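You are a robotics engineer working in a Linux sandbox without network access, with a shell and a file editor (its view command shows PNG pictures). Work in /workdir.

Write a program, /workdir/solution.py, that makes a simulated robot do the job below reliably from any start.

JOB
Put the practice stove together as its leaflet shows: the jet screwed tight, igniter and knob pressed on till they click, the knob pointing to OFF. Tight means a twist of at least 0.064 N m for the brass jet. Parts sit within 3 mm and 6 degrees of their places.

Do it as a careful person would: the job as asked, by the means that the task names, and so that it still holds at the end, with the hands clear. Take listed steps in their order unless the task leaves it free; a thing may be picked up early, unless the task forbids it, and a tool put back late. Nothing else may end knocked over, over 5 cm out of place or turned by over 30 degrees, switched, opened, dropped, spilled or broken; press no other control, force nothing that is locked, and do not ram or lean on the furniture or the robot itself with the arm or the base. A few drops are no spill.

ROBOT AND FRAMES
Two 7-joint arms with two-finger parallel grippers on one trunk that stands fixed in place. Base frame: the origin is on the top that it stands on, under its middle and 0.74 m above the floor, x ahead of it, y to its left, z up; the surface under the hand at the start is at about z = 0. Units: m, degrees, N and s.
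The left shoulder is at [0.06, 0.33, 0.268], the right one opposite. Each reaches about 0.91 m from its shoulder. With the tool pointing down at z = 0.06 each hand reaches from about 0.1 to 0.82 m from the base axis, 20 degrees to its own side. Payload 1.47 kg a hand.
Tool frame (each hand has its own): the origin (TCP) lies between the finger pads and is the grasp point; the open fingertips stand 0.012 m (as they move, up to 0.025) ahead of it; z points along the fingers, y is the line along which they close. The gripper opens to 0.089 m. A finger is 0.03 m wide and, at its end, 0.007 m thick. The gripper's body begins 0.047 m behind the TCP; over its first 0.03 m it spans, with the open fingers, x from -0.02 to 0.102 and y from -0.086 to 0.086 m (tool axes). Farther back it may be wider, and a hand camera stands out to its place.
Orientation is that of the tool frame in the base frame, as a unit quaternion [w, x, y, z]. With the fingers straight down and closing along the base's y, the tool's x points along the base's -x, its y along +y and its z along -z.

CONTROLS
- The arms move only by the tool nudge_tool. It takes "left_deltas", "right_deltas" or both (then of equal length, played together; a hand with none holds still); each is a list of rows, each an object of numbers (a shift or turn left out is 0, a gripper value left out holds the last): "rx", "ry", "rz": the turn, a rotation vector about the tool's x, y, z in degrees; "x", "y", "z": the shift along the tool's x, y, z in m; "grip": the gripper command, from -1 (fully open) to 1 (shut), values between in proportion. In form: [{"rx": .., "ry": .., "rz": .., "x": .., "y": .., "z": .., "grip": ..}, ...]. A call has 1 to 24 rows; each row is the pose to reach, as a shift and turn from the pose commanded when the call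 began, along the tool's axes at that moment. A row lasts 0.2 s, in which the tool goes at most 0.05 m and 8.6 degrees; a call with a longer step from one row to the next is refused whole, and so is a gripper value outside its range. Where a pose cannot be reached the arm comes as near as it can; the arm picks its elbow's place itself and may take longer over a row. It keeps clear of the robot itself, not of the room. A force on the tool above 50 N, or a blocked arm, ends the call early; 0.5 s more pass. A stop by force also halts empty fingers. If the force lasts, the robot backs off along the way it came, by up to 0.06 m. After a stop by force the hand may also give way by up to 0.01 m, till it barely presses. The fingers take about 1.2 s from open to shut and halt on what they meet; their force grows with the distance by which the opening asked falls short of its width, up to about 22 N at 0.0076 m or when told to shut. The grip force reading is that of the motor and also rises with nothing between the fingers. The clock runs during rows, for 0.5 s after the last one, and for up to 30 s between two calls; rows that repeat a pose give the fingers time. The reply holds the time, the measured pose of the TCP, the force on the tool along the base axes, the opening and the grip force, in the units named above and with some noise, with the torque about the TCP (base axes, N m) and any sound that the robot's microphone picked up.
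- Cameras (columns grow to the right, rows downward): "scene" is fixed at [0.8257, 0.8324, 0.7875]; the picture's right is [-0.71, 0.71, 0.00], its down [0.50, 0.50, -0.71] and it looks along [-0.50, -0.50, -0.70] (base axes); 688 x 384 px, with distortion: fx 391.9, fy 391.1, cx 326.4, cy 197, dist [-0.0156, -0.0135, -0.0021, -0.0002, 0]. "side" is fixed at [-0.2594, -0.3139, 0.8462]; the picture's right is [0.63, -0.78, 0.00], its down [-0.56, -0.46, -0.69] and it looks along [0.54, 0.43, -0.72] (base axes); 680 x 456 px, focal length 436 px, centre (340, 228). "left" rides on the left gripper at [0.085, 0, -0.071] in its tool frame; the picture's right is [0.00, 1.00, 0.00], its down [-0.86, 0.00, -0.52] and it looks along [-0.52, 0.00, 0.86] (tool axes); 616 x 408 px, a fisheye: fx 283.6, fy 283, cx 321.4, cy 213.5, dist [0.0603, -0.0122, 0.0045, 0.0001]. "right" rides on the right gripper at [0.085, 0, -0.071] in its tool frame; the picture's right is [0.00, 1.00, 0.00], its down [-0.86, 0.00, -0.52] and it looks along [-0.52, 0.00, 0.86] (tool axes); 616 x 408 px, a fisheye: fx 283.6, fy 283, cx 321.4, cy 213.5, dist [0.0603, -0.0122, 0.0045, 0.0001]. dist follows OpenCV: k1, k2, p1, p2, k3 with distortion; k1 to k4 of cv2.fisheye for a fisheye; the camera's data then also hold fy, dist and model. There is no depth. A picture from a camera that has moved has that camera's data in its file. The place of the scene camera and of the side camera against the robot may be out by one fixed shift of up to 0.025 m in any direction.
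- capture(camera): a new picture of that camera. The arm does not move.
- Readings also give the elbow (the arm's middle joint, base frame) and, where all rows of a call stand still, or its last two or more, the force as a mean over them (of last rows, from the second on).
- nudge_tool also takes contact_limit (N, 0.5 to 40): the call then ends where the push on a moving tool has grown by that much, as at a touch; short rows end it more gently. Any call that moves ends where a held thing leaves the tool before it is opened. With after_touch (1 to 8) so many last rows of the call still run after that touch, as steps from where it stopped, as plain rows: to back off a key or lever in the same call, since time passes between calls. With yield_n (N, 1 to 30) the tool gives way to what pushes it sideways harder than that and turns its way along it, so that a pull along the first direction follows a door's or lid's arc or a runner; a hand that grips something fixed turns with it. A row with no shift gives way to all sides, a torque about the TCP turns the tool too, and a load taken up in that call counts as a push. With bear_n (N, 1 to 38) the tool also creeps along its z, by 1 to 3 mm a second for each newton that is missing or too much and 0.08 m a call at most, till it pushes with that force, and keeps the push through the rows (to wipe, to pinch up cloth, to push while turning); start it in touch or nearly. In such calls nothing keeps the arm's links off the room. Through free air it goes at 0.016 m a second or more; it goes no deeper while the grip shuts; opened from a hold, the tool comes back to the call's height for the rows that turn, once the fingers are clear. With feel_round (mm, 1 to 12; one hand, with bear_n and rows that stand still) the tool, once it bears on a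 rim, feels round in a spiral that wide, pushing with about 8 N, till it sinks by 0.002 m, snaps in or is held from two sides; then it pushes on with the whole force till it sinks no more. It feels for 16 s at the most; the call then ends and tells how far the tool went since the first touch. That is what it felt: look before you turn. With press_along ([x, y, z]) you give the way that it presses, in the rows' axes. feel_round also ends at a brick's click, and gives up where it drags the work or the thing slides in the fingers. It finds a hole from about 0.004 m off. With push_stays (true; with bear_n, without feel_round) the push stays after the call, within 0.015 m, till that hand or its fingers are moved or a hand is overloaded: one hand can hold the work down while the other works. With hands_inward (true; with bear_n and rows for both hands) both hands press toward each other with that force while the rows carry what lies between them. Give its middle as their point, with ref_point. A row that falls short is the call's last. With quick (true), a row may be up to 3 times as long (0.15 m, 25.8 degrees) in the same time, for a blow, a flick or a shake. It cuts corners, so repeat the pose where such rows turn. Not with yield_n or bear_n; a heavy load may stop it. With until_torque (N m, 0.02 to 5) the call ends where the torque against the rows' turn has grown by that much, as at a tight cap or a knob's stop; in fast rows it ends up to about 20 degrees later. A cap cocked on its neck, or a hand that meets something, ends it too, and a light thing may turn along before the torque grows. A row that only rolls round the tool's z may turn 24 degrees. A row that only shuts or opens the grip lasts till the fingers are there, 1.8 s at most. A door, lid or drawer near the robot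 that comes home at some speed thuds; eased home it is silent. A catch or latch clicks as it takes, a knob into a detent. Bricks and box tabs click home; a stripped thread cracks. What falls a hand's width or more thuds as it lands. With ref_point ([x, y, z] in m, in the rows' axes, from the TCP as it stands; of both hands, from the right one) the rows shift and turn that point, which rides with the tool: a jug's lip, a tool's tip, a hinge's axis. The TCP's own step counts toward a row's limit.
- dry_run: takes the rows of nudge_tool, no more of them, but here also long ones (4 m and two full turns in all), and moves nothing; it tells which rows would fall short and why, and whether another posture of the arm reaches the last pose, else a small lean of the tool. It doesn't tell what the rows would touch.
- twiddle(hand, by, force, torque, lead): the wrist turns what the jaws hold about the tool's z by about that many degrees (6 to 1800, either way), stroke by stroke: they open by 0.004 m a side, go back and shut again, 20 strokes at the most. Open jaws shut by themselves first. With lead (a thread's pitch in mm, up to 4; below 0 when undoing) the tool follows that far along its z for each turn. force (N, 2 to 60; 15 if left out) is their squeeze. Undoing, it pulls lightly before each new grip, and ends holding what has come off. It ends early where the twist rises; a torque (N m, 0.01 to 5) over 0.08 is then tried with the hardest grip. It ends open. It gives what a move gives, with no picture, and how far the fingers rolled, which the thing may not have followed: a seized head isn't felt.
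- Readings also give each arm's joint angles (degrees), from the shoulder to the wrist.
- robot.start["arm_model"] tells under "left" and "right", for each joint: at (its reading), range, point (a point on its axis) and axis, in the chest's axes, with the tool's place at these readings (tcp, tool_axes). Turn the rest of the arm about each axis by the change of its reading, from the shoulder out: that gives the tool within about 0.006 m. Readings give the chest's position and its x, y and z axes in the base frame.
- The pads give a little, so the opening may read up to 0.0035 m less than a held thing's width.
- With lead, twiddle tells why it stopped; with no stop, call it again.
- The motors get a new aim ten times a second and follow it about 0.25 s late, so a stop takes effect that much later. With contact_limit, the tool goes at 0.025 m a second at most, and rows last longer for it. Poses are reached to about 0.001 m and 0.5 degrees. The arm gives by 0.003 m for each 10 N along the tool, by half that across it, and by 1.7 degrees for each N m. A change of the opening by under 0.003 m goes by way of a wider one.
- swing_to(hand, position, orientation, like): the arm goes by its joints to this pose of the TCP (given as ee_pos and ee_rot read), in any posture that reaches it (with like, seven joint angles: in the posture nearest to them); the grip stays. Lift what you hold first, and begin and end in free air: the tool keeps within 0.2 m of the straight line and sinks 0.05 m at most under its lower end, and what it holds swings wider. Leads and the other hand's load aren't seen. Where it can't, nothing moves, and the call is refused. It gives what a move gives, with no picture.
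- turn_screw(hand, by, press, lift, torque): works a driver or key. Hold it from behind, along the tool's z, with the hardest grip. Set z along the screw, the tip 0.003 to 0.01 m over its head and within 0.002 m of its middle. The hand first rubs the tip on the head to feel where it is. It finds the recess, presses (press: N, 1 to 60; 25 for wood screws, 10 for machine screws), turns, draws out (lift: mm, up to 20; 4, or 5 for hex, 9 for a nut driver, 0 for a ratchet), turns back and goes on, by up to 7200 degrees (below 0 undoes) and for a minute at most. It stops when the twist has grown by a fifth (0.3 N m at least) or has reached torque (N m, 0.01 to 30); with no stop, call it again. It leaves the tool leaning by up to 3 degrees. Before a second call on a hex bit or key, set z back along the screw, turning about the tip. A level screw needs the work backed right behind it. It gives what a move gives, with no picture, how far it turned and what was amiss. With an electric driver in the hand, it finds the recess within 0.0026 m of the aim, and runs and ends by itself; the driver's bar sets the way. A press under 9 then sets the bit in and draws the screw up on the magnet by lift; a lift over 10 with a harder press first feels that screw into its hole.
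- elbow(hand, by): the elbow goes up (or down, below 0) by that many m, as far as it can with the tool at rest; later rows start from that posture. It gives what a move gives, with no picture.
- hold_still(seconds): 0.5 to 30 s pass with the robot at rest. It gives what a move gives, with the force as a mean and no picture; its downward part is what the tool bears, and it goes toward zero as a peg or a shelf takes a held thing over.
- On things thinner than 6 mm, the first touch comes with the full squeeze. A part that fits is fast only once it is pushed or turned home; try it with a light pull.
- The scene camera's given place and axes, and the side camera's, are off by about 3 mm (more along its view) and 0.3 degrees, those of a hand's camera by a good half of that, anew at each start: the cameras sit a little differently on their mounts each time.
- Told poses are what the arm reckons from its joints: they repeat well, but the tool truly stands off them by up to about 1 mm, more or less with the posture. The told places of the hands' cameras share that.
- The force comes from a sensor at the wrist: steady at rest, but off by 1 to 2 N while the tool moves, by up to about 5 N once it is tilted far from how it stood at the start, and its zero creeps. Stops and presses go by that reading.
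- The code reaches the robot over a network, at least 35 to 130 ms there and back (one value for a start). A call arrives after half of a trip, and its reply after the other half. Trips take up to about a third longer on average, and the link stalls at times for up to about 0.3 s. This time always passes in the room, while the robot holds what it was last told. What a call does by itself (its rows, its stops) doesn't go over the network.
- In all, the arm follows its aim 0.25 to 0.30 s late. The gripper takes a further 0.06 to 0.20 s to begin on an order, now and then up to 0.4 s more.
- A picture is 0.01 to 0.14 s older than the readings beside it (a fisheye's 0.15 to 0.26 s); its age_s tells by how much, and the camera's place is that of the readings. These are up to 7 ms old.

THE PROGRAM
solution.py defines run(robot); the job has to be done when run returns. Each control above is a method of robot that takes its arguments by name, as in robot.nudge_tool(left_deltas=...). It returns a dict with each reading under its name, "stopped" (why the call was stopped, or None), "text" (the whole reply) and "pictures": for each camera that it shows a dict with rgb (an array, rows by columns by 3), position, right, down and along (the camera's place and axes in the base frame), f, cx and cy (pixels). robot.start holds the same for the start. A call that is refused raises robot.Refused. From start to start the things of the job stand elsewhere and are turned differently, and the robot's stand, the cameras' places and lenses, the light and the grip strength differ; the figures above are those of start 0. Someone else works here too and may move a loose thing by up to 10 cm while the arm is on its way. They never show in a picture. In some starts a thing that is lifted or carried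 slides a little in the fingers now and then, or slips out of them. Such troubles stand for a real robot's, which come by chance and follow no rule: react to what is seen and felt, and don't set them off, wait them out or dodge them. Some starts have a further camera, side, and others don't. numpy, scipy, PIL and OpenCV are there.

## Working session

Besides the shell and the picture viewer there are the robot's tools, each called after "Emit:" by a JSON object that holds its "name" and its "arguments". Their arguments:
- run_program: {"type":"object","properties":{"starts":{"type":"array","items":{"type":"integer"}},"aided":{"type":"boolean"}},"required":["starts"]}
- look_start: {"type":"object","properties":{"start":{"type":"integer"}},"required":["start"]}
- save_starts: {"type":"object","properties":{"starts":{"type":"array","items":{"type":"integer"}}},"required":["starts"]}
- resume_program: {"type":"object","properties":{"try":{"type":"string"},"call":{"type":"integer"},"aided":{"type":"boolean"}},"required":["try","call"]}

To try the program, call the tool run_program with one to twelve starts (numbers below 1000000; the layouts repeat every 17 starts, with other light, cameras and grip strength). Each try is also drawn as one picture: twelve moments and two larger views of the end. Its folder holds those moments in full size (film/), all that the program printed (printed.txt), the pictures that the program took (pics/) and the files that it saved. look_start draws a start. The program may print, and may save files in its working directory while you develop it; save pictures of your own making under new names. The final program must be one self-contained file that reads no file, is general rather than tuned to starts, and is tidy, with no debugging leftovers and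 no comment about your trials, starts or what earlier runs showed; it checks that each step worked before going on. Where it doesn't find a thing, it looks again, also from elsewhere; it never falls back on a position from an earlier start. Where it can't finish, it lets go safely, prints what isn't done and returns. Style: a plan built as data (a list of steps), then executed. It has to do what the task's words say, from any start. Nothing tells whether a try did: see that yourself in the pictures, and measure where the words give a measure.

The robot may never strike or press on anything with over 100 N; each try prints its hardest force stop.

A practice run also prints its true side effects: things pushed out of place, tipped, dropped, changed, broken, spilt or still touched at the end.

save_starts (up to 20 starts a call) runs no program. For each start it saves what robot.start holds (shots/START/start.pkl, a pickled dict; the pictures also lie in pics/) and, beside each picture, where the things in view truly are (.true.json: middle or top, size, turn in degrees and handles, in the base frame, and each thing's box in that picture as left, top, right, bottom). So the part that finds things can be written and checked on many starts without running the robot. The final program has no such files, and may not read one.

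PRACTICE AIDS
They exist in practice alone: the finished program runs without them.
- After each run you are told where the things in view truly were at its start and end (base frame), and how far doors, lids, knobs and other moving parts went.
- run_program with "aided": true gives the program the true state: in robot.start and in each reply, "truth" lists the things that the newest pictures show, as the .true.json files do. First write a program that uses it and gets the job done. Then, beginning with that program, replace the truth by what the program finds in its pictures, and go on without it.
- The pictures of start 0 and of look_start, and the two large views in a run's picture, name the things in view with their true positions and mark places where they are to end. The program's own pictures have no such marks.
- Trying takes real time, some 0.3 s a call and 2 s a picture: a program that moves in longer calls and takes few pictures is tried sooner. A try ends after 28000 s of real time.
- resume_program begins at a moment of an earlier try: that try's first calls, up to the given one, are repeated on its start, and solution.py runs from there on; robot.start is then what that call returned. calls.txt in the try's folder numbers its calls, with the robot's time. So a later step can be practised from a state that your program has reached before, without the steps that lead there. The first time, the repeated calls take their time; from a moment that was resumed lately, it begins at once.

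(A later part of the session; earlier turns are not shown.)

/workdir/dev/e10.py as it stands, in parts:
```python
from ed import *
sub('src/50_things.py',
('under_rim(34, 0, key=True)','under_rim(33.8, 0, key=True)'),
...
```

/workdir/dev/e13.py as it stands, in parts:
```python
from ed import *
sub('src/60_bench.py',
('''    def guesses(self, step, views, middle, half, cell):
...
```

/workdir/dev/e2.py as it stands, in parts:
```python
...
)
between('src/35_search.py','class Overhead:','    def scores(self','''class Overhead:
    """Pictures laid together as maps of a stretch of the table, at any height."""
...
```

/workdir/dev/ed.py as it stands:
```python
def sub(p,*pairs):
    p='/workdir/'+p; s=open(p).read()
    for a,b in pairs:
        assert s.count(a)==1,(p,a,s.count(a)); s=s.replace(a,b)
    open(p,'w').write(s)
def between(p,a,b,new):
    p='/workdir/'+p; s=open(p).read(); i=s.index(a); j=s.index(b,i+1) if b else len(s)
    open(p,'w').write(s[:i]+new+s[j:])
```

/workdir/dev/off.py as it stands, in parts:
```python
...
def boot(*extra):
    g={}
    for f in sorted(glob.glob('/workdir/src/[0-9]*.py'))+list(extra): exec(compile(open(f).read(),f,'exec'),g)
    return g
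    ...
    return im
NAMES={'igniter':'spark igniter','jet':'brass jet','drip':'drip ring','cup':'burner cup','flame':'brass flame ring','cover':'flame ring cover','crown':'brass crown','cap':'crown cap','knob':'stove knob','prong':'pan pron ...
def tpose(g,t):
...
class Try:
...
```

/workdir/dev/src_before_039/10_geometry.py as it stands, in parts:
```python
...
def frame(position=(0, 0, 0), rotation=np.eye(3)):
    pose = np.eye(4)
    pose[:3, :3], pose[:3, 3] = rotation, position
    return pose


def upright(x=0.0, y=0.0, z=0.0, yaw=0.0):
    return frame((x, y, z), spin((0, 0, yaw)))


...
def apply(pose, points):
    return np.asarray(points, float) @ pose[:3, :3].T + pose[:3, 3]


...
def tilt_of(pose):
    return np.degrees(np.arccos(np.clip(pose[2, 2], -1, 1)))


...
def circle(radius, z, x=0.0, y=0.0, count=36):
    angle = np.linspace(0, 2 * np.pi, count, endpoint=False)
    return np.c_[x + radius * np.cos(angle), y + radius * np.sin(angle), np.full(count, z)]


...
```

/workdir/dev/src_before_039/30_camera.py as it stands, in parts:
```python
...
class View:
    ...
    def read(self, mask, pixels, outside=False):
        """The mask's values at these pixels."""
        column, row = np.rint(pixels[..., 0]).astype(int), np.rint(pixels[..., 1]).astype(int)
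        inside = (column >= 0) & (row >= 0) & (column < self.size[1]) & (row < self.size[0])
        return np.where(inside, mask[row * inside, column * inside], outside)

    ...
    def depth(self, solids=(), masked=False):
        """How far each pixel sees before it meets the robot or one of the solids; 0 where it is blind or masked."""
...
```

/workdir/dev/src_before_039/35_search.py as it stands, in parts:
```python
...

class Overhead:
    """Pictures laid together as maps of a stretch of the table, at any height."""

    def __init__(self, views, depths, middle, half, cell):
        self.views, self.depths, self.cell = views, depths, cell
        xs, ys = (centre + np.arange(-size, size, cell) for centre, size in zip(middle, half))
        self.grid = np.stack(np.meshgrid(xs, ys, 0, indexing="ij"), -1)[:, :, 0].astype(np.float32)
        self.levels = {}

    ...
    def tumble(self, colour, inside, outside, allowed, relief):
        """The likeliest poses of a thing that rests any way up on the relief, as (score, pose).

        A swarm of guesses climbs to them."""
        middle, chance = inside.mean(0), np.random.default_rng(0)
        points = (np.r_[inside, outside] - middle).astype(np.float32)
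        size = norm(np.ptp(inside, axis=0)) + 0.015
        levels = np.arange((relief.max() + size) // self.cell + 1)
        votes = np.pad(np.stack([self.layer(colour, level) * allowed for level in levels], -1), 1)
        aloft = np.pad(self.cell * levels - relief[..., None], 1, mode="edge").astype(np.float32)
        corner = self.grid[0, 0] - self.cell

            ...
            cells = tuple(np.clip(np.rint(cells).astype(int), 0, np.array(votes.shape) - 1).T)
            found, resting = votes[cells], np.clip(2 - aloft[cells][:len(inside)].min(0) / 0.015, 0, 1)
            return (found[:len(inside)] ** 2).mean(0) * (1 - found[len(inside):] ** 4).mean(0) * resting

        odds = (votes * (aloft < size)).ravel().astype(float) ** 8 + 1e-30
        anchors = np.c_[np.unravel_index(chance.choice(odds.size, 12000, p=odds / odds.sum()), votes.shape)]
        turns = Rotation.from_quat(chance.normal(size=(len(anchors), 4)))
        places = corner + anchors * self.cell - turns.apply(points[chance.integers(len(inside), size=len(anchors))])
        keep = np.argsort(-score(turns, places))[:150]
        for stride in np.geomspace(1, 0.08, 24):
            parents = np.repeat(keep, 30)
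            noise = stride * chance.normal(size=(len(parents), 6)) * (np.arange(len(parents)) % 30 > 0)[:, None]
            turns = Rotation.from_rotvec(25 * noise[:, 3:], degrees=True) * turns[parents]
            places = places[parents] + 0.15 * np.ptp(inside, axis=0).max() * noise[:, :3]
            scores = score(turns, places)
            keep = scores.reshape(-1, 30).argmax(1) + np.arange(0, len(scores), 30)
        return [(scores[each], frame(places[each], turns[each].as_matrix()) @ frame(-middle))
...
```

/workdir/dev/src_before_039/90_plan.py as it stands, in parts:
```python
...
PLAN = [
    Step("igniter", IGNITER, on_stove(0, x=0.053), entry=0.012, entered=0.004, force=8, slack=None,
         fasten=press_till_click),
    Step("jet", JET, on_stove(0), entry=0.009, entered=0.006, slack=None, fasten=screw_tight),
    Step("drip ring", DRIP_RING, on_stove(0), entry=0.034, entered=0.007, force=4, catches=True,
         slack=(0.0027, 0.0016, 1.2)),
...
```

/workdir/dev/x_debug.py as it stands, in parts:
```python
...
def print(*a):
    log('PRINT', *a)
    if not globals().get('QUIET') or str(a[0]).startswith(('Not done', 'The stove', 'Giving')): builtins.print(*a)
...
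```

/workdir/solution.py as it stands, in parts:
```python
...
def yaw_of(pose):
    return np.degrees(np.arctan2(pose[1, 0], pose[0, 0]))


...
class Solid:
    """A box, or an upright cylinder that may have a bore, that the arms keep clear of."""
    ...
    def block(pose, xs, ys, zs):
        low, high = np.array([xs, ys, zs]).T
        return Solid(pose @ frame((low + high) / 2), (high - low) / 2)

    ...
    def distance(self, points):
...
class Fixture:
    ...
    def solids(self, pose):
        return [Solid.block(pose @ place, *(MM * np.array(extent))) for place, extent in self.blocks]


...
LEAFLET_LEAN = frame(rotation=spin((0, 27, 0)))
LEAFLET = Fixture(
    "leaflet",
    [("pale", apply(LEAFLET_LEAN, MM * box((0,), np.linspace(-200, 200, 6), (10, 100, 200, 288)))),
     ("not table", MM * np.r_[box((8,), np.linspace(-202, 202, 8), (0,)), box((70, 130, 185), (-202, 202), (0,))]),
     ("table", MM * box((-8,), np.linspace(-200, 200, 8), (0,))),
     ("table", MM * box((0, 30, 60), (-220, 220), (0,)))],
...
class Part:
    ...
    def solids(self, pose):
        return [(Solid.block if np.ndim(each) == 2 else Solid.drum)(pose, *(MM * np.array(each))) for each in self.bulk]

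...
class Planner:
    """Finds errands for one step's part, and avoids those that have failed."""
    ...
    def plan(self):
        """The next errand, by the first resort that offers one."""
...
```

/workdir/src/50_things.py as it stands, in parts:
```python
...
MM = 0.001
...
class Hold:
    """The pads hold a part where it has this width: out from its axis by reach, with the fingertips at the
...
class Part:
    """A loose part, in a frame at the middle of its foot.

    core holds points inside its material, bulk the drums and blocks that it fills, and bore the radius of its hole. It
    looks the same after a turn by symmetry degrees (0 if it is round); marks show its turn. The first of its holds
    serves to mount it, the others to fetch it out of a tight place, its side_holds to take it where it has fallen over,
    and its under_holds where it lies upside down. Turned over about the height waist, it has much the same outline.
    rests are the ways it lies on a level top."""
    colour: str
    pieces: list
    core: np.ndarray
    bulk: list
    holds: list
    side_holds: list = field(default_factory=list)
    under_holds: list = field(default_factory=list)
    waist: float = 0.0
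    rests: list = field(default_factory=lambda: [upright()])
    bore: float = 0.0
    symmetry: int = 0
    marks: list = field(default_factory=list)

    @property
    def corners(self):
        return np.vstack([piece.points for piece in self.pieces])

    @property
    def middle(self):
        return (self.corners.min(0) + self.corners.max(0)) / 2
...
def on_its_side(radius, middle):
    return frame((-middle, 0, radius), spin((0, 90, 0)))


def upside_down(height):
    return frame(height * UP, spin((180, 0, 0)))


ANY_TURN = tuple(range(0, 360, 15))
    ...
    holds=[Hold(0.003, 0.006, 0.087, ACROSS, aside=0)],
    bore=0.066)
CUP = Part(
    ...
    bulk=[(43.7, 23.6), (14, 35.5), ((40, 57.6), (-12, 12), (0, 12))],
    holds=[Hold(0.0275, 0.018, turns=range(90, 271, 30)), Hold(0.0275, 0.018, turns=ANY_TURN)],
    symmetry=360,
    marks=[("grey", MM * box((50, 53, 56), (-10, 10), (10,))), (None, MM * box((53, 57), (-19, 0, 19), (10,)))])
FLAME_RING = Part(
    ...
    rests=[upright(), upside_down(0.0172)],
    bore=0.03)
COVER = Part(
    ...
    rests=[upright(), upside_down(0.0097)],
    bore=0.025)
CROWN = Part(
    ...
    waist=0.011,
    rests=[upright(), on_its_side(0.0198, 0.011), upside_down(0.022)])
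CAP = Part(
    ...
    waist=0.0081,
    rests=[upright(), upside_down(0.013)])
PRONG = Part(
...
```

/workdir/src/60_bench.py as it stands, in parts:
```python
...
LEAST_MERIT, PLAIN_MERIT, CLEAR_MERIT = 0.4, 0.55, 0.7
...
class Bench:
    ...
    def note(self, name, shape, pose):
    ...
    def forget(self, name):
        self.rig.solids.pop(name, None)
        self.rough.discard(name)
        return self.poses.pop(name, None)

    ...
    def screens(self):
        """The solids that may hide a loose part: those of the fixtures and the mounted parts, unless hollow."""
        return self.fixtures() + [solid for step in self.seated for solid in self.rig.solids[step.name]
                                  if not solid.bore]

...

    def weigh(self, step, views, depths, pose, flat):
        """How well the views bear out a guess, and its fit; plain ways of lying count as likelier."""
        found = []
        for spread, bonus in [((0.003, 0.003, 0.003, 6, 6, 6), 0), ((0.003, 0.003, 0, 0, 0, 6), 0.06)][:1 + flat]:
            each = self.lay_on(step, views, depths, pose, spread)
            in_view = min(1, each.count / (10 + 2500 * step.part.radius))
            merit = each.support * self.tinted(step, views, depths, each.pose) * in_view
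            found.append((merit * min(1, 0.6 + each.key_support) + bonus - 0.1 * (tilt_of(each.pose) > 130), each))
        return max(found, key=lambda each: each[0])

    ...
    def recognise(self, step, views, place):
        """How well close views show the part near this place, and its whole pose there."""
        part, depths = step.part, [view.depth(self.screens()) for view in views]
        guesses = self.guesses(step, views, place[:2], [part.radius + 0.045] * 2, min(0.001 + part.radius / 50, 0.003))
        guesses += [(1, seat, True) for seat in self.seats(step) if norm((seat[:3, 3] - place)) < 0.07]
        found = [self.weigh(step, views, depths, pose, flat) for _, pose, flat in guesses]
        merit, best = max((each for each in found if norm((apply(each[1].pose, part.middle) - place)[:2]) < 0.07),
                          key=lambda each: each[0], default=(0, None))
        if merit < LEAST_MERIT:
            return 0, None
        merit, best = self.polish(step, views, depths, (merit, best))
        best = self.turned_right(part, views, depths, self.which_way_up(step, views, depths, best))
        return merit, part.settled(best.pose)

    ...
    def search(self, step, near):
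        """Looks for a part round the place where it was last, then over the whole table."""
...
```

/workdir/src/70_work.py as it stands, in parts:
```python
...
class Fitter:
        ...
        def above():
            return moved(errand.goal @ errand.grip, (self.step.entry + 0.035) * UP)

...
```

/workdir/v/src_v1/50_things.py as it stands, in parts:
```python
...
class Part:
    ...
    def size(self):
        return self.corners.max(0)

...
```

View /workdir/v/a.png

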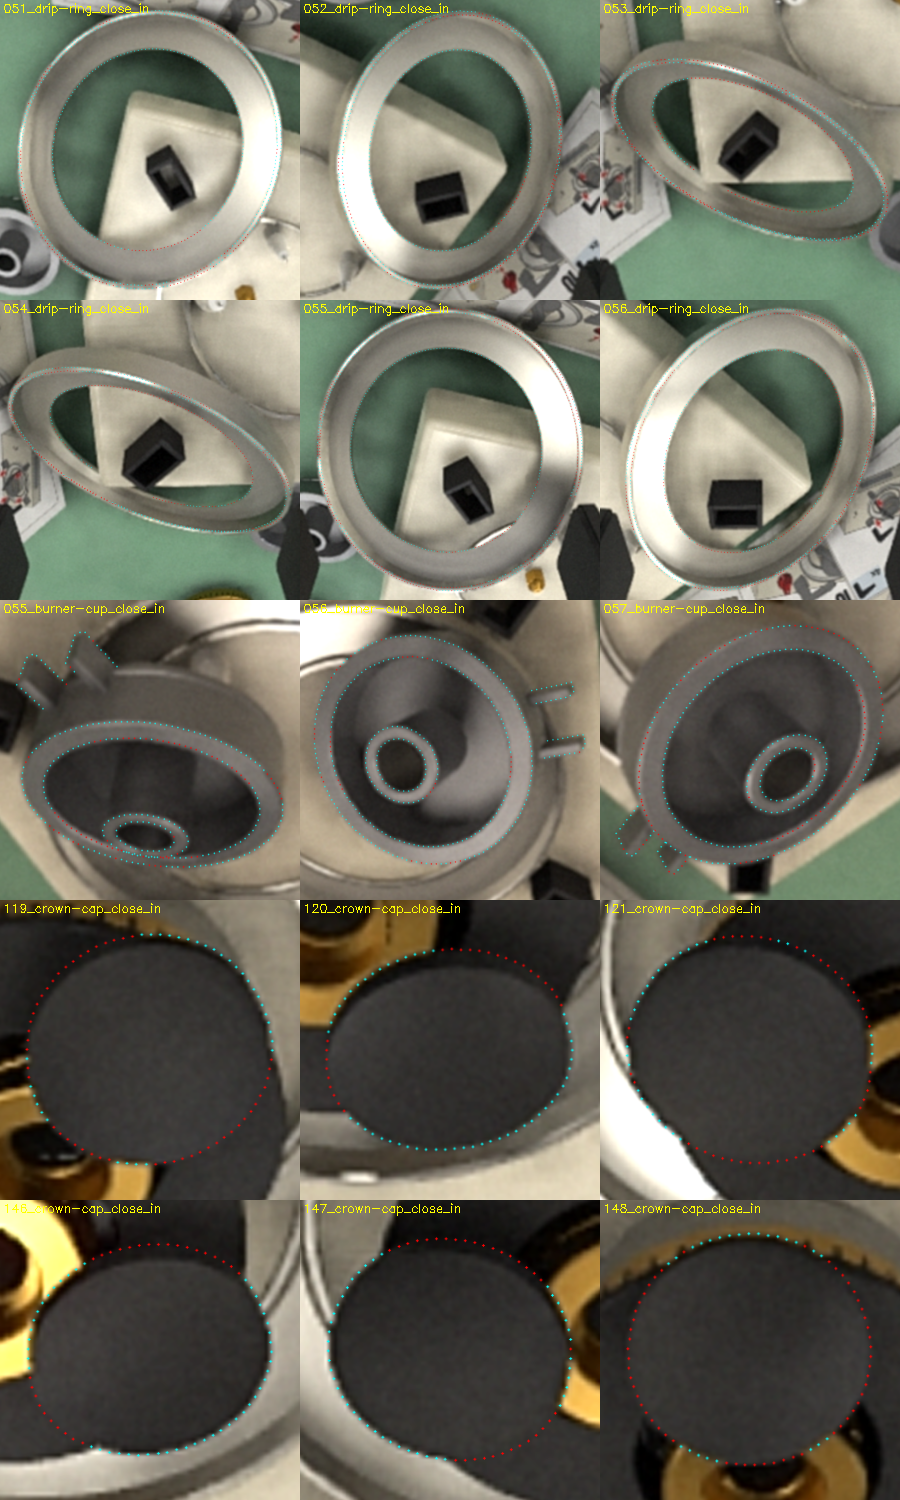

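```bash
cd /workdir; sed -n 1,136p src/30_camera.py | grep -vE '^\s*$' | sed -n 14,112p; grep -n "class Piece" -A16 src/30_camera.py
```

```text
    "lightest": lambda light, red, blue: (red > 0.95) & (light > 0.6),
}
# Weights of red, green and blue that make a thing stand out against what lies round it.
TONES = {"dark": (-0.33, -0.34, -0.33), "light": (0.33, 0.34, 0.33), "brass": (1.0, 0.0, -1.0),
         "red": (1.0, -1.0, 0.0), "not green": (1.5, -2.5, 1.0)}
def camera_aimed(target, distance, yaw, pitch):
    """The tool pose whose camera looks at a point from this distance."""
    pose = tool_pose((0, 0, 0), yaw, pitch)
    return moved(pose, target - apply(pose @ CAMERA_MOUNT, (0, 0, distance)))
def finger_shape(opening):
    """Convex pieces that hold the two fingers, in the tool frame."""
    tip, side = fingertip(opening), opening / 2
    knuckle = np.interp(opening, (0, 0.045, 0.089), (0.044, 0.064, 0.078))
    pieces = [box((-0.015, 0.015), (side, side + 0.007), (tip - 0.05, tip)),
              box((-0.016, 0.016), (side + 0.002, side + 0.0135), (tip - 0.05, tip - 0.016)),
              np.vstack([box((-0.014, 0.014), (side + 0.003, side + 0.018), (tip - 0.06, tip - 0.04)),
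                         box((-0.008, 0.012), (knuckle + 0.008,), (-0.075, -0.042))])]
    return pieces + [piece * (1, -1, 1) for piece in pieces]
class View:
    """One picture of a hand's fisheye camera, with its colours set against the table's."""
    def __init__(self, picture, arm):
        self.arm = arm
        axes = np.array([picture["right"], picture["down"], picture["along"]]).T
        self.told = frame(picture["position"], Rotation.from_matrix(axes).as_matrix())
        self.tool, self.opening = arm.pose, arm.opening
        self.robot_balls = [each.chain.balls(each.posture[None], HAND_BALLS if each is not arm else NO_BALLS)
                            for each in arm.rig.arms]
        self.focal, self.centre = np.array([picture["f"], picture["fy"]]), np.array([picture["cx"], picture["cy"]])
        self.bend = np.array([picture["dist"][3], 0, picture["dist"][2], 0, picture["dist"][1], 0,
                              picture["dist"][0], 0, 1, 0])
        rgb = picture["rgb"].astype(np.float32)
        self.size = rgb.shape[:2]
        sample = rgb[::4, ::4].reshape(-1, 3)
        green = sample[(sample[:, 0] < 0.9 * sample[:, 1]) & (sample[:, 2] < 0.92 * sample[:, 1]) & (sample[:, 1] > 30)]
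        if len(green) > 1500 or arm.balance is None:
            arm.balance = TABLE_COLOUR / np.median(green if len(green) else sample, axis=0)
        self.rgb = rgb * arm.balance.astype(np.float32)
        self.masks = {}
    @property
    def pose(self):
        return self.told @ self.arm.mount_error
    def pixels(self, points):
        """Where points of the camera's frame appear."""
        across = norm(points[..., :2], axis=-1, keepdims=True) + 1e-12
        angle = np.minimum(np.arctan2(across, points[..., 2:]), 1.7)
        return self.centre + self.focal * points[..., :2] / across * np.polyval(self.bend, angle)
    def rays(self, pixels):
        """Directions in the base frame."""
        flat = (pixels - self.centre) / self.focal
        radius = norm(flat, axis=-1, keepdims=True) + 1e-12
        angles = np.linspace(0, 1.7, 300)
        angle = np.interp(radius, np.polyval(self.bend, angles), angles)
        return np.concatenate([flat / radius * np.sin(angle), np.cos(angle)], -1) @ self.pose[:3, :3].T
    def read(self, mask, pixels, outside=False):
        """The mask's values at these pixels."""
        column, row = np.rint(pixels[..., 0]).astype(int), np.rint(pixels[..., 1]).astype(int)
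        inside = (column >= 0) & (row >= 0) & (column < self.size[1]) & (row < self.size[0])
        return np.where(inside, mask[row * inside, column * inside], outside)
    def colour(self, name):
        if name.startswith("not "):
            return ~self.colour(name[4:])
        if name not in self.masks:
            red, green, blue = cv2.split(cv2.GaussianBlur(self.rgb, (0, 0), 0.8) + 0.01)
            self.masks[name] = COLOURS[name](green, red / green, blue / green)
        return self.masks[name]
    def shows(self, depth, points, pixels):
        """Which of the points (in the camera's frame) nothing hides at these pixels."""
        return self.read(depth, pixels, 0) > norm(points, axis=-1) - 0.005
    def tints(self, colour, points, depth):
        """For those of the points that are in view, whether they show this colour."""
        points = apply(inv(self.pose), points)
        pixels = self.pixels(points)
        return self.read(self.colour(colour), pixels[self.shows(depth, points, pixels)])
    def outline(self, points, spacing):
        """Even samples round a convex body given in the camera's frame, as weights of its corners."""
        ahead = (points / norm(points, axis=1, keepdims=True)).mean(0)
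        across = np.cross(ahead, (0, 1, 0.01))
        flat = points @ np.c_[across, np.cross(ahead, across)] / np.maximum(points @ ahead, 1e-4)[:, None]
        first = cv2.convexHull(flat.astype(np.float32), returnPoints=False)[:, 0]
        second = np.roll(first, -1)
        lengths = norm(self.pixels(points[second]) - self.pixels(points[first]), axis=1) + 1e-9
        ends = np.cumsum(lengths)
        along = np.linspace(0, ends[-1], max(24, int(ends[-1] / spacing)), endpoint=False)
        side = np.searchsorted(ends, along, side="right")
        return first[side], second[side], 1 - (ends[side] - along)[:, None] / lengths[side, None]
    def polygon(self, points, pose):
        points = apply(inv(self.pose) @ pose, points)
        first, second, share = self.outline(points, 2)
        return self.pixels(points[first] * (1 - share) + points[second] * share)
    def fill(self, bodies, pose, grow=0):
        """The pixels that convex bodies cover."""
        mask = np.zeros(self.size, np.uint8)
        for body in bodies:
            cv2.fillPoly(mask, [np.rint(self.polygon(body, pose) * 8).astype(np.int32)], 1, shift=3)
        if grow:
            mask = cv2.dilate(mask, cv2.getStructuringElement(cv2.MORPH_ELLIPSE, (2 * grow + 1, 2 * grow + 1)))
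        return mask.astype(bool)
    def blind(self):
        """The pixels that show the gripper or the lens's dark border."""
181:class Piece:
182-    """A convex piece of a thing; its outline is an edge in the picture where no solid piece covers it.
183-
184-    One that is not solid is a line on the thing's top, or under it. A key piece tells how the thing is turned."""
185-    points: np.ndarray
186-    tone: str = None
187-    solid: bool = True
188-    lowest: float = -1.0
189-    key: bool = False
190-    under: bool = False
191-
192-    def faces(self, eye):
193-        return self.solid or (eye[2] < self.points[0, 2]) == self.under
194-
195-
196-@dataclass
197-class Fit:
```

```bash
cd /workdir/dev; cp -r ../src src_before_041; python3 - <<'EOF'
from ed import *
between('src/35_search.py',"        keep = np.argsort(-score(turns, places))[:150]",None,
'''        swarm = climb(score, turns, places, 0.15 * np.ptp(inside, axis=0).max(), chance)
        return [(merit, pose @ frame(-middle)) for merit, pose in swarm]


def edge_maps(view, depth):
    """For eight directions, how close each pixel lies to an edge that faces that way."""
    light = 600 * cv2.GaussianBlur(np.log(view.rgb.mean(2) + 0.1), (0, 0), 1)
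    right, down = (cv2.Sobel(light, cv2.CV_32F, *axis) for axis in ((1, 0), (0, 1)))
    edges = (cv2.Canny(right.astype(np.int16), down.astype(np.int16), 60, 120, L2gradient=True) > 0) & (depth > 0)
    facing = np.arctan2(down, right)
    gaps = [ndimage.distance_transform_edt(~edges | (np.abs(np.sin(facing - way * np.pi / 8)) > 0.3))
            for way in range(8)]
    return 1 / (1 + np.array(gaps, np.float32) / 3)


def trace(views, depths, rims, place):
    """Poses near this place in which a thing's round rims run along edges in the views, as (score, pose)."""
    middle, chance = rims.mean((0, 1)), np.random.default_rng(0)
    maps = [edge_maps(view, depth) for view, depth in zip(views, depths)]

    def score(turns, places):
        points = (rims - middle) @ turns.as_matrix().transpose(0, 2, 1)[:, None] + places[:, None, None]
        total = 0
        for view, near in zip(views, maps):
            pixels = view.pixels(apply(inv(view.pose), points))
            along = np.roll(pixels, 1, axis=2) - np.roll(pixels, -1, axis=2)
            way = np.rint(np.arctan2(along[..., 0], -along[..., 1]) * 8 / np.pi).astype(int) % 8
            column, row = np.moveaxis(np.clip(np.rint(pixels).astype(int), 0, np.array(view.size[::-1]) - 1), -1, 0)
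            total = total + near[way, row, column].mean((1, 2))
        return total / len(views)

    turns = Rotation.from_rotvec(chance.uniform(-40, 40, (30000, 3)) * (1, 1, 0), degrees=True)
    places = chance.uniform((*place[:2] - 0.045, 0), (*place[:2] + 0.045, 0.135), (len(turns), 3))
    return [(merit, pose @ frame(-middle)) for merit, pose in climb(score, turns, places, 0.01, chance, 10)]
''')
sub('src/35_search.py',
('''class Overhead:''','''def climb(score, turns, places, shift, chance, turn=25):
    """Lets the best of a swarm of poses climb, by strides that shrink from this shift and turn, to high scores.

    Returns them as (score, pose), best first."""
    keep = np.argsort(-score(turns, places))[:150]
    for stride in np.geomspace(1, 0.08, 24):
        parents = np.repeat(keep, 30)
        noise = stride * chance.normal(size=(len(parents), 6)) * (np.arange(len(parents)) % 30 > 0)[:, None]
        turns = Rotation.from_rotvec(turn * noise[:, 3:], degrees=True) * turns[parents]
        places = places[parents] + shift * noise[:, :3]
        scores = score(turns, places)
        keep = scores.reshape(-1, 30).argmax(1) + np.arange(0, len(scores), 30)
    return [(scores[each], frame(places[each], turns[each].as_matrix())) for each in keep[np.argsort(-scores[keep])]]


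class Overhead:'''),
('''        """The likeliest poses of a thing that rests any way up on the relief, as (score, pose).

        A swarm of guesses climbs to them."""''','''        """The likeliest poses of a thing that rests any way up on the relief, as (score, pose)."""'''))
EOF
cat > w9.py <<'EOF'
from off import *
g=boot(); globals().update(g); np.set_printoptions(precision=1,suppress=True,linewidth=200)
CASES=[('040_start206','drip ring','drip ring',(51,52,53),(.3734,.2186,.11)),('040_start206','drip ring','drip ring',(54,55,56),(.4001,.2276,.046)),
 ('040_start205','burner cup','burner cup',(55,56,57),(.2688,.1563,.11)),('040_start202','crown cap','crown cap',(119,120,121),(.3363,.0992,.11)),('040_start202','crown cap','crown cap',(146,147,148),(.3372,.0954,.1219))]
RIMS={'drip ring':((87.5,13.2),(65.8,3.1)),'burner cup':((43.7,23.6),(36.3,23.6)),'crown cap':((21.5,8),)}
for run,name,tn,ns,place in CASES:
    t=Try(g,run); st=t.steps[name]; b=t.bench; part=st.part
    V=[t.view(n) for n in ns]; b.forget(name); D=[v.depth(b.screens()) for v in V]; tr=[x for x in V[0].r['truth'] if x['name']==tn][0]; T=np.array(tr['centre'])
    t0=time.process_time(); G=trace(V,D,MM*np.array([circle(r,z,count=16) for r,z in RIMS[name]]),np.array(place)); print('==',run,name,ns,tr['tilt'],'%.1fs'%(time.process_time()-t0),flush=True)
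    K=[]
    for s,P in G:
        if all(norm(apply(P,part.middle)-apply(o,part.middle))>.004 or norm((P-o)[:3,2])>.15 for _,o in K): K.append((s,P))
    for s,P in K[:5]:
        m,f=b.weigh(st,V,D,P,False); print('  %.2f'%s,(apply(P,part.middle)-T)*1000,'%.0f'%tilt_of(P),'-> %.2f'%m,(apply(f.pose,part.middle)-T)*1000,'%.0f'%tilt_of(f.pose),flush=True)
EOF
OMP_NUM_THREADS=1 timeout 200 python3 w9.py
```

```text
== 040_start206 drip ring (51, 52, 53) 35 1.6s
  0.83 [ 0.2 -0.3 -2.5] 36 -> 0.71 [-0.1 -0.  -0.3] 36
  0.74 [-0.3 -0.6 -6.8] 36 -> 0.71 [-0.1 -0.  -0.4] 36
  0.73 [-2.4 -3.6 -8.7] 28 -> 0.72 [-0.1 -0.1 -0.5] 36
  0.70 [-3.3 -3.3 -4.1] 44 -> 0.70 [-0.1 -0.1 -0.4] 36
  0.66 [ -2.2  -8.1 -21.7] 24 -> 0.34 [ -1.8  -5.8 -15.6] 27
== 040_start206 drip ring (54, 55, 56) 35 1.6s
  0.82 [-0.1  0.4 -1.5] 36 -> 0.62 [-0.1 -0.1 -0.5] 36
  0.76 [-1.  -1.9 -5.5] 34 -> 0.62 [-0.1 -0.1 -0.5] 36
  0.69 [-2.6 -3.7 -8.7] 27 -> 0.35 [-1.9 -4.2 -7.1] 29
  0.60 [ 10.9  12.4 -36.1] 33 -> 0.14 [ 10.2  12.7 -37.7] 32
  0.60 [-12.9  10.8 -13. ] 36 -> 0.17 [-12.5   9.2  -6.1] 38
== 040_start205 burner cup (55, 56, 57) 24 1.6s
  0.86 [ 0.6  0.  -0.4] 25 -> 0.79 [ 0.5  0.7 -0.7] 24
  0.85 [-2.  -4.7  0.3] 24 -> 0.64 [-1.9 -4.9  0.4] 24
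  0.84 [-0.4  3.4 -2.3] 23 -> 0.57 [-0.2  3.1 -1.7] 24
  0.74 [ 0.8 -1.2 -4.6] 26 -> 0.79 [ 0.5  0.7 -0.7] 24
  0.68 [ 1.1 -1.9 -5.6] 21 -> 0.59 [ 0.1 -1.8 -0.1] 24
== 040_start202 crown cap (119, 120, 121) 10 1.0s
  0.86 [1.3 0.  3.2] 11 -> 0.27 [ 0.8 -0.6  2.4] 9
  0.77 [ 41.6  20.9 -29.4] 65 -> 0.21 [ 40.8  20.6 -30.3] 72
  0.76 [2.3 1.6 2.6] 7 -> 0.50 [1.1 0.4 0.4] 10
  0.74 [1.2 0.3 1.5] 18 -> 0.49 [1.2 0.4 0.3] 10
  0.74 [-15.2  33.   -1.7] 13 -> 0.23 [-13.7  32.   -5.1] 8
== 040_start202 crown cap (146, 147, 148) 10 1.0s
  0.85 [0.9 0.4 2. ] 4 -> 0.49 [1.  0.3 0.6] 10
  0.84 [ 1.2 -0.3  2.8] 14 -> 0.49 [1.  0.3 0.6] 10
  0.79 [1.2 0.5 2.6] 13 -> 0.50 [1.  0.3 0.6] 10
  0.79 [ 1.2  0.6 -0.2] 22 -> 0.48 [0.9 0.2 0.6] 10
  0.76 [1.  0.1 1.9] 8 -> 0.49 [0.9 0.2 0.6] 10
```

```bash
cd /workdir/dev; python3 - <<'EOF'
from ed import *
import textwrap
sub('src/50_things.py',
('''    bore: float = 0.0
    symmetry: int = 0
''','''    rims: tuple = ()
    bore: float = 0.0
    symmetry: int = 0
'''),
('''rests are the ways it lies on a level top."""''','''rests are the ways it lies on a level top, and rims the (radius, height) of round edges that show from above."""'''),
('''    bore=0.066)''','''    rims=((87.5, 13.2), (65.8, 3.1)),
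    bore=0.066)'''),
('''Hold(0.0275, 0.018, turns=ANY_TURN)],
''','''Hold(0.0275, 0.018, turns=ANY_TURN)],
    rims=((43.7, 23.6), (36.3, 23.6)),
'''),
('''    bore=0.03)''','''    rims=((45.8, 17.2), (30.2, 17.2)),
    bore=0.03)'''),
('''    bore=0.025)''','''    rims=((48.2, 8), (25.2, 9.7)),
    bore=0.025)'''),
('''on_its_side(0.0198, 0.011), upside_down(0.022)])''','''on_its_side(0.0198, 0.011), upside_down(0.022)],
    rims=((19.8, 22), (12.2, 22)))'''),
('''    rests=[upright(), upside_down(0.013)])''','''    rests=[upright(), upside_down(0.013)],
    rims=((21.5, 9),))'''))
sub('src/35_search.py',
('''def trace(views, depths, rims, place):
    """Poses near this place in which a thing's round rims run along edges in the views, as (score, pose)."""
    middle, chance = rims.mean((0, 1)), np.random.default_rng(0)
''','''def trace(views, depths, rims, place):
    """A few different poses near this place in which a thing's rims (rings of points) run along edges in the views."""
    middle, chance, found = rims.mean((0, 1)), np.random.default_rng(0), []
'''),
('''    return [(merit, pose @ frame(-middle)) for merit, pose in climb(score, turns, places, 0.01, chance, 10)]
''','''    for _, pose in climb(score, turns, places, 0.01, chance, 10):
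        if all(norm((pose - other)[:3, 3]) > 0.004 or norm((pose - other)[:3, 2]) > 0.15 for other in found):
            found.append(pose)
    return [pose @ frame(-middle) for pose in found[:6]]
'''))
sub('src/60_bench.py',
('''        """How well close views show the part near this place, and its whole pose there."""
''','''        """How well close views show the part near this place, and its whole pose there.

        Where its colour does not lead to it, its rims may."""
'''),
('''        merit, best = max((each for each in found if norm((apply(each[1].pose, part.middle) - place)[:2]) < 0.07),
''','''        if part.rims and all(merit < PLAIN_MERIT for merit, _ in found):
            rims = MM * np.array([circle(radius, height, count=16) for radius, height in part.rims])
            found += [self.weigh(step, views, depths, pose, False) for pose in trace(views, depths, rims, place)]
        merit, best = max((each for each in found if norm((apply(each[1].pose, part.middle) - place)[:2]) < 0.07),
'''))
EOF
cat > w10.py <<'EOF'
# traced matches on all logged weak recognitions
from off import *
import re
g=boot(); globals().update(g); np.set_printoptions(precision=0,suppress=True,linewidth=200)
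TN={'flame ring':'brass flame ring','crown':'brass crown'}
jobs=[]
for f in sorted(glob.glob('/workdir/runs/0[23][0-9]_start*/log.txt')+glob.glob('/workdir/runs/040_start*/log.txt'),reverse=True):
    run=f.split('/')[-2]; per={}
    if run<'031': continue
    for l in open(f):
        m=re.search(r'RECOGNISE (\d+)_([a-z-]+)_close_in (\d) \[([^\]]*)\] (\d\.\d\d)',l)
        if not m: continue
        name=m[2].replace('-',' '); st={s.name:s for s in PLAN}.get(name)
        if st is None or not st.part.rims or float(m[5])>=.55: continue
        if (run=='040_start205' or run=='040_start207') and name!='burner cup': continue
        per[name]=per.get(name,0)+1
        if per[name]<=9: jobs.append((run,name,int(m[1]),int(m[3]),np.array(m[4].split(),float)/1000,float(m[5])))
k=int(sys.argv[1]); print(len(jobs),'jobs')
for run,name,n,c,place,old in jobs[k::2]:
    t=Try(g,run); st=t.steps[name]; b=t.bench; part=st.part
    V=[t.view(i) for i in range(n,n+c)]; b.forget(name); D=[v.depth(b.screens()) for v in V]
    tr=[x for v in V for x in v.r.get('truth') or [] if x['name']==TN.get(name,name)]
    W=[b.weigh(st,V,D,P,False) for P in trace(V,D,MM*np.array([circle(r,z,count=16) for r,z in part.rims]),place)]
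    m,f=max([w for w in W if norm((apply(w[1].pose,part.middle)-place)[:2])<.07] or W,key=lambda e:e[0]); at=apply(f.pose,part.middle)
    err=norm(at-tr[0]['centre'])*1000 if tr else -1
    print('FALSE' if m>=.4 and not 0<=err<8 else 'good' if m>=.4 else 'none',run,name,n,'old %.2f new %.2f err %.0f'%(old,m,err),at*1000,'%.0f'%tilt_of(f.pose),flush=True)
EOF
(OMP_NUM_THREADS=1 timeout 200 python3 w10.py 0 > /tmp/a.txt 2>&1 &); OMP_NUM_THREADS=1 timeout 200 python3 w10.py 1 > /tmp/b.txt 2>&1; sleep 3; cat /tmp/a.txt /tmp/b.txt | grep -v ^none | sort; cat /tmp/a.txt /tmp/b.txt | grep ^none | grep -o "new [0-9.-]*" | sort | tail -8 | tr '\n' ' '; cat /tmp/a.txt /tmp/b.txt | grep -c ^none
```

```text
41 jobs
41 jobs
FALSE 040_start202 crown cap 122 old 0.00 new 0.44 err 112 [243.  52.  73.] 67
FALSE 040_start205 burner cup 82 old 0.00 new 0.43 err 260 [415. -38.  53.] 81
FALSE 040_start207 burner cup 45 old 0.00 new 0.43 err 365 [557.  33.  74.] 75
FALSE 040_start207 burner cup 48 old 0.00 new 0.44 err 235 [553. 228.  52.] 73
good 037_start98 crown 17 old 0.43 new 0.81 err 1 [297.  67.  88.] 22
good 040_start202 crown cap 119 old 0.00 new 0.49 err 1 [335.  99. 119.] 10
good 040_start202 crown cap 146 old 0.00 new 0.50 err 1 [335.  99. 120.] 10
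good 040_start205 burner cup 55 old 0.00 new 0.79 err 1 [261. 164. 109.] 24
good 040_start205 burner cup 61 old 0.00 new 0.58 err 3 [261. 160. 110.] 24
good 040_start206 drip ring 51 old 0.00 new 0.72 err 1 [405. 232.  56.] 36
good 040_start206 drip ring 54 old 0.00 new 0.62 err 1 [405. 232.  56.] 36
good 040_start206 drip ring 72 old 0.00 new 0.64 err 1 [405. 232.  56.] 36
good 040_start206 drip ring 75 old 0.00 new 0.60 err 1 [405. 232.  56.] 36
good 040_start206 drip ring 78 old 0.00 new 0.58 err 1 [405. 232.  56.] 36
good 040_start206 drip ring 81 old 0.00 new 0.67 err 0 [405. 232.  57.] 35
good 040_start206 drip ring 87 old 0.00 new 0.68 err 1 [405. 232.  57.] 36
new 0.32 new 0.32 new 0.33 new 0.33 new 0.38 new 0.39 new 0.39 new 0.40 24
```

```bash
cd /workdir/dev; python3 - <<'EOF'
from ed import *
sub('src/35_search.py',
('''    """A few different poses near this place in which a thing's rims (rings of points) run along edges in the views."""''',
 '''    """A few fairly level poses near this place in which a thing's rims run along edges in the views."""'''),
('''        if all(norm((pose - other)[:3, 3]) > 0.004 or norm((pose - other)[:3, 2]) > 0.15 for other in found):
''','''        new = all(norm((pose - other)[:3, 3]) > 0.004 or norm((pose - other)[:3, 2]) > 0.15 for other in found)
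        if new and tilt_of(pose) < 50:
'''))
s=open('w10.py').read()
s=s.replace(r"""\] (\d\.\d\d)',l)""",r"""\] (\d\.\d\d|False)',l)""").replace("float(m[5])","(0 if m[5]=='False' else float(m[5]))").replace("if run<'031'","if run<'026'").replace("per[name]<=9","per[name]<=(9 if run>'037' else 3)").replace("] or W,key=lambda e:e[0]);","] or W or [b.weigh(st,V,D,upright(*place),False)],key=lambda e:e[0]);")
open('w10.py','w').write(s)
EOF
(OMP_NUM_THREADS=1 timeout 240 python3 w10.py 0 > /tmp/a.txt 2>&1 &); OMP_NUM_THREADS=1 timeout 240 python3 w10.py 1 > /tmp/b.txt 2>&1; sleep 5; cat /tmp/a.txt /tmp/b.txt | grep -v ^none | sort | cut -c1-120; cat /tmp/a.txt /tmp/b.txt | grep ^none | grep -o "new [0-9.-]*" | sort | tail -8 | tr '\n' ' '; cat /tmp/a.txt /tmp/b.txt | grep -c ^none
```

```text
65 jobs
65 jobs
FALSE 032_start89 burner cup 21 old 0.00 new 0.69 err 8 [328. 310.  17.] 1
FALSE 040_start207 burner cup 63 old 0.51 new 0.42 err 440 [583. -45.  55.] 46
FALSE 040_start207 burner cup 69 old 0.00 new 0.48 err 368 [575.  46.  82.] 40
FALSE 040_start207 burner cup 73 old 0.00 new 0.63 err 376 [586.  40.  67.] 54
FALSE 040_start207 burner cup 76 old 0.00 new 0.45 err 439 [581. -46.  44.] 40
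good 031_start84 crown cap 218 old 0.00 new 0.63 err 2 [320.  32. 121.] 1
good 031_start89 flame ring cover 192 old 0.00 new 0.90 err 1 [321. 132.  93.] 0
good 031_start89 flame ring cover 198 old 0.00 new 0.92 err 1 [321. 132.  93.] 0
good 031_start89 flame ring cover 207 old 0.00 new 0.93 err 1 [321. 132.  93.] 0
good 032_start85 flame ring cover 41 old 0.00 new 0.95 err 0 [ 485. -101.    6.] 1
good 032_start89 crown 281 old 0.00 new 0.81 err 1 [321. 131.  81.] 0
good 032_start89 crown 287 old 0.00 new 0.73 err 1 [321. 131.  81.] 1
good 032_start89 crown cap 385 old 0.00 new 0.56 err 1 [321. 130.  94.] 4
good 033_start84 crown 76 old 0.00 new 0.76 err 1 [ 225. -271.   11.] 0
good 033_start88 flame ring 59 old 0.00 new 0.93 err 1 [161. 531.   8.] 0
good 037_start98 crown 17 old 0.43 new 0.81 err 1 [297.  67.  88.] 22
good 037_start98 crown 23 old 0.54 new 0.78 err 1 [297.  67.  88.] 21
good 040_start202 crown cap 119 old 0.00 new 0.49 err 1 [335.  99. 119.] 10
good 040_start202 crown cap 146 old 0.00 new 0.50 err 1 [335.  99. 120.] 10
good 040_start205 burner cup 55 old 0.00 new 0.79 err 1 [261. 164. 109.] 24
good 040_start205 burner cup 61 old 0.00 new 0.58 err 3 [261. 160. 110.] 24
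good 040_start206 drip ring 51 old 0.00 new 0.72 err 1 [405. 232.  56.] 36
good 040_start206 drip ring 54 old 0.00 new 0.62 err 1 [405. 232.  56.] 36
good 040_start206 drip ring 72 old 0.00 new 0.64 err 1 [405. 232.  56.] 36
good 040_start206 drip ring 75 old 0.00 new 0.60 err 1 [405. 232.  56.] 36
good 040_start206 drip ring 78 old 0.00 new 0.58 err 1 [405. 232.  56.] 36
good 040_start206 drip ring 81 old 0.00 new 0.67 err 0 [405. 232.  57.] 35
good 040_start206 drip ring 87 old 0.00 new 0.68 err 1 [405. 232.  57.] 36
new 0.25 new 0.27 new 0.29 new 0.31 new 0.32 new 0.34 new 0.40 new 0.40 37
```

```bash
cd /workdir/dev; python3 - <<'EOF'
from ed import *
sub('src/60_bench.py',
('''    def weigh(self, step, views, depths, pose, flat):''','''    def printed(self, part, pose):
        """Whether the part would lie in the leaflet's face, as its drawings there do."""
        return np.quantile(self.rig.solids[LEAFLET.name][0].distance(apply(pose, part.core)), 0.3) < 0.004

    def weigh(self, step, views, depths, pose, flat):'''),
('''            in_view = min(1, each.count / (10 + 2500 * step.part.radius))
''','''            in_view = 0 if self.printed(step.part, each.pose) else min(1, each.count / (10 + 2500 * step.part.radius))
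'''))
EOF
cat > w11.py <<'EOF'
from off import *
g=boot(); globals().update(g); np.set_printoptions(precision=1,suppress=True,linewidth=200)
C=[('040_start206','drip ring',51,(.3734,.2186,.11)),('040_start205','burner cup',55,(.2688,.1563,.11)),('040_start202','crown cap',119,(.3363,.0992,.11)),('037_start98','crown',17,(.288,.077,.11)),
('040_start207','burner cup',63,(.5305,-.0384,.038)),('040_start207','burner cup',69,(.538,.0194,.034)),('040_start207','burner cup',73,(.57,.04,.05)),('040_start207','burner cup',76,(.57,-.04,.04)),('040_start207','burner cup',37,(.292,.352,.018)),('040_start202','jet',24,(.387,.1656,.11)),('040_start200','pan prong 3',119,(.3612,.1008,.11))]
for run,name,n,place in C[int(sys.argv[1])::2]:
    t=Try(g,run); st=t.steps[name]; b=t.bench; V=[t.view(i) for i in range(n,n+3)]; b.forget(name); t0=time.process_time()
    m,P=b.recognise(st,V,np.array(place)); o=''
    if m:
        o='%s tilt %.0f yaw %.0f'%(apply(P,st.part.middle)*1000,tilt_of(P),yaw_of(P)); dt=time.process_time()-t0
        if n in (51,55,119,17) and 'prong' not in name:
            b.note(name,st.part,P)
            try: e=Planner(b,st).plan(); o+=' plan %s seat %s lean %.0f'%(e.arm.name,e.to_seat,180-tilt_of(e.planned))
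            except Trouble as x: o+=' ** %s'%x
    print(run,name,n,'%.2f'%m,o,flush=True)
EOF
(OMP_NUM_THREADS=1 timeout 200 python3 w11.py 0 > /tmp/a.txt 2>&1 &); OMP_NUM_THREADS=1 timeout 200 python3 w11.py 1 > /tmp/b.txt 2>&1; for i in $(seq 1 40); do pgrep -f w11.py >/dev/null || break; sleep 2; done; cat /tmp/a.txt /tmp/b.txt; cd ..; dev/build.sh; awk 'length>120' solution.py; python3 - <<'EOF'
import ast,re,collections
s=open('/workdir/solution.py').read(); t=ast.parse(s)
names=[n.name for n in ast.walk(t) if isinstance(n,(ast.FunctionDef,ast.ClassDef))]+[x.id for n in t.body if isinstance(n,ast.Assign) for y in n.targets for x in ast.walk(y) if isinstance(x,ast.Name)]
print([n for n in names if len(re.findall(r'\b'+n+r'\b',s))<2], [n for n,c in collections.Counter(x.name for x in t.body if isinstance(x,(ast.FunctionDef,ast.ClassDef))).items() if c>1], len(s.splitlines()))
EOF
```

```text
040_start206 drip ring 51 0.72 [404.9 231.9  56.5] tilt 36 yaw 53 plan left seat True lean 0
040_start202 crown cap 119 0.49 [335.1  99.4 119.4] tilt 10 yaw 2 plan left seat True lean 0
040_start207 burner cup 63 0.42 [572.3 -38.6  48.4] tilt 46 yaw 145
040_start207 burner cup 73 0.61 [587.7  17.7  64.6] tilt 53 yaw -108
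040_start207 burner cup 37 0.97 [287.2 355.8  17.8] tilt 0 yaw 62
040_start200 pan prong 3 119 0.59 [361.6 128.8  80.3] tilt 82 yaw -142
040_start205 burner cup 55 0.79 [261.5 163.7 109.3] tilt 24 yaw 8 plan left seat False lean 0
037_start98 crown 17 0.81 [296.9  67.5  88. ] tilt 21 yaw 72 plan left seat True lean 0
040_start207 burner cup 69 0.48 [571.   50.3  85.1] tilt 40 yaw 83
040_start207 burner cup 76 0.46 [590.5 -53.8  60.9] tilt 45 yaw 115
040_start202 jet 24 0.69 [339.5 138.5  77. ] tilt 90 yaw 21
[] [] 2166
```

```bash
cd /workdir/dev; python3 - <<'EOF'
from ed import *
sub('src/60_bench.py',
('''        """Whether the part would lie in the leaflet's face, as its drawings there do."""
        return np.quantile(self.rig.solids[LEAFLET.name][0].distance(apply(pose, part.core)), 0.3) < 0.004
''','''        """Whether the part would lie in or just behind the leaflet's face, as its drawings there seem to."""
        face = Solid.block(self.poses[LEAFLET.name] @ LEAFLET_LEAN, (-0.003, 0.05), (-0.21, 0.21), (0, 0.297))
        return np.mean(face.distance(apply(pose, part.core)) < 0) > 0.3
'''))
EOF
(OMP_NUM_THREADS=1 timeout 200 python3 w11.py 0 > /tmp/a.txt 2>&1 &); OMP_NUM_THREADS=1 timeout 200 python3 w11.py 1 > /tmp/b.txt 2>&1; for i in $(seq 1 40); do pgrep -f w11.py >/dev/null || break; sleep 2; done; cat /tmp/a.txt /tmp/b.txt; cd ..; dev/build.sh; awk 'length>120' solution.py; cp solution.py dev/solution_041.py
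```

```text
040_start206 drip ring 51 0.72 [404.9 231.9  56.5] tilt 36 yaw 53 plan left seat True lean 0
040_start202 crown cap 119 0.49 [335.1  99.4 119.4] tilt 10 yaw 2 plan left seat True lean 0
040_start207 burner cup 63 0.41 [549.    2.   47.2] tilt 93 yaw 84
040_start207 burner cup 73 0.00 
040_start207 burner cup 37 0.97 [287.2 355.8  17.8] tilt 0 yaw 62
040_start200 pan prong 3 119 0.59 [361.6 128.8  80.3] tilt 82 yaw -142
040_start205 burner cup 55 0.79 [261.5 163.7 109.3] tilt 24 yaw 8 plan left seat False lean 0
037_start98 crown 17 0.81 [296.9  67.5  88. ] tilt 21 yaw 72 plan left seat True lean 0
040_start207 burner cup 69 0.00 
040_start207 burner cup 76 0.00 
040_start202 jet 24 0.69 [339.5 138.5  77. ] tilt 90 yaw 21
```

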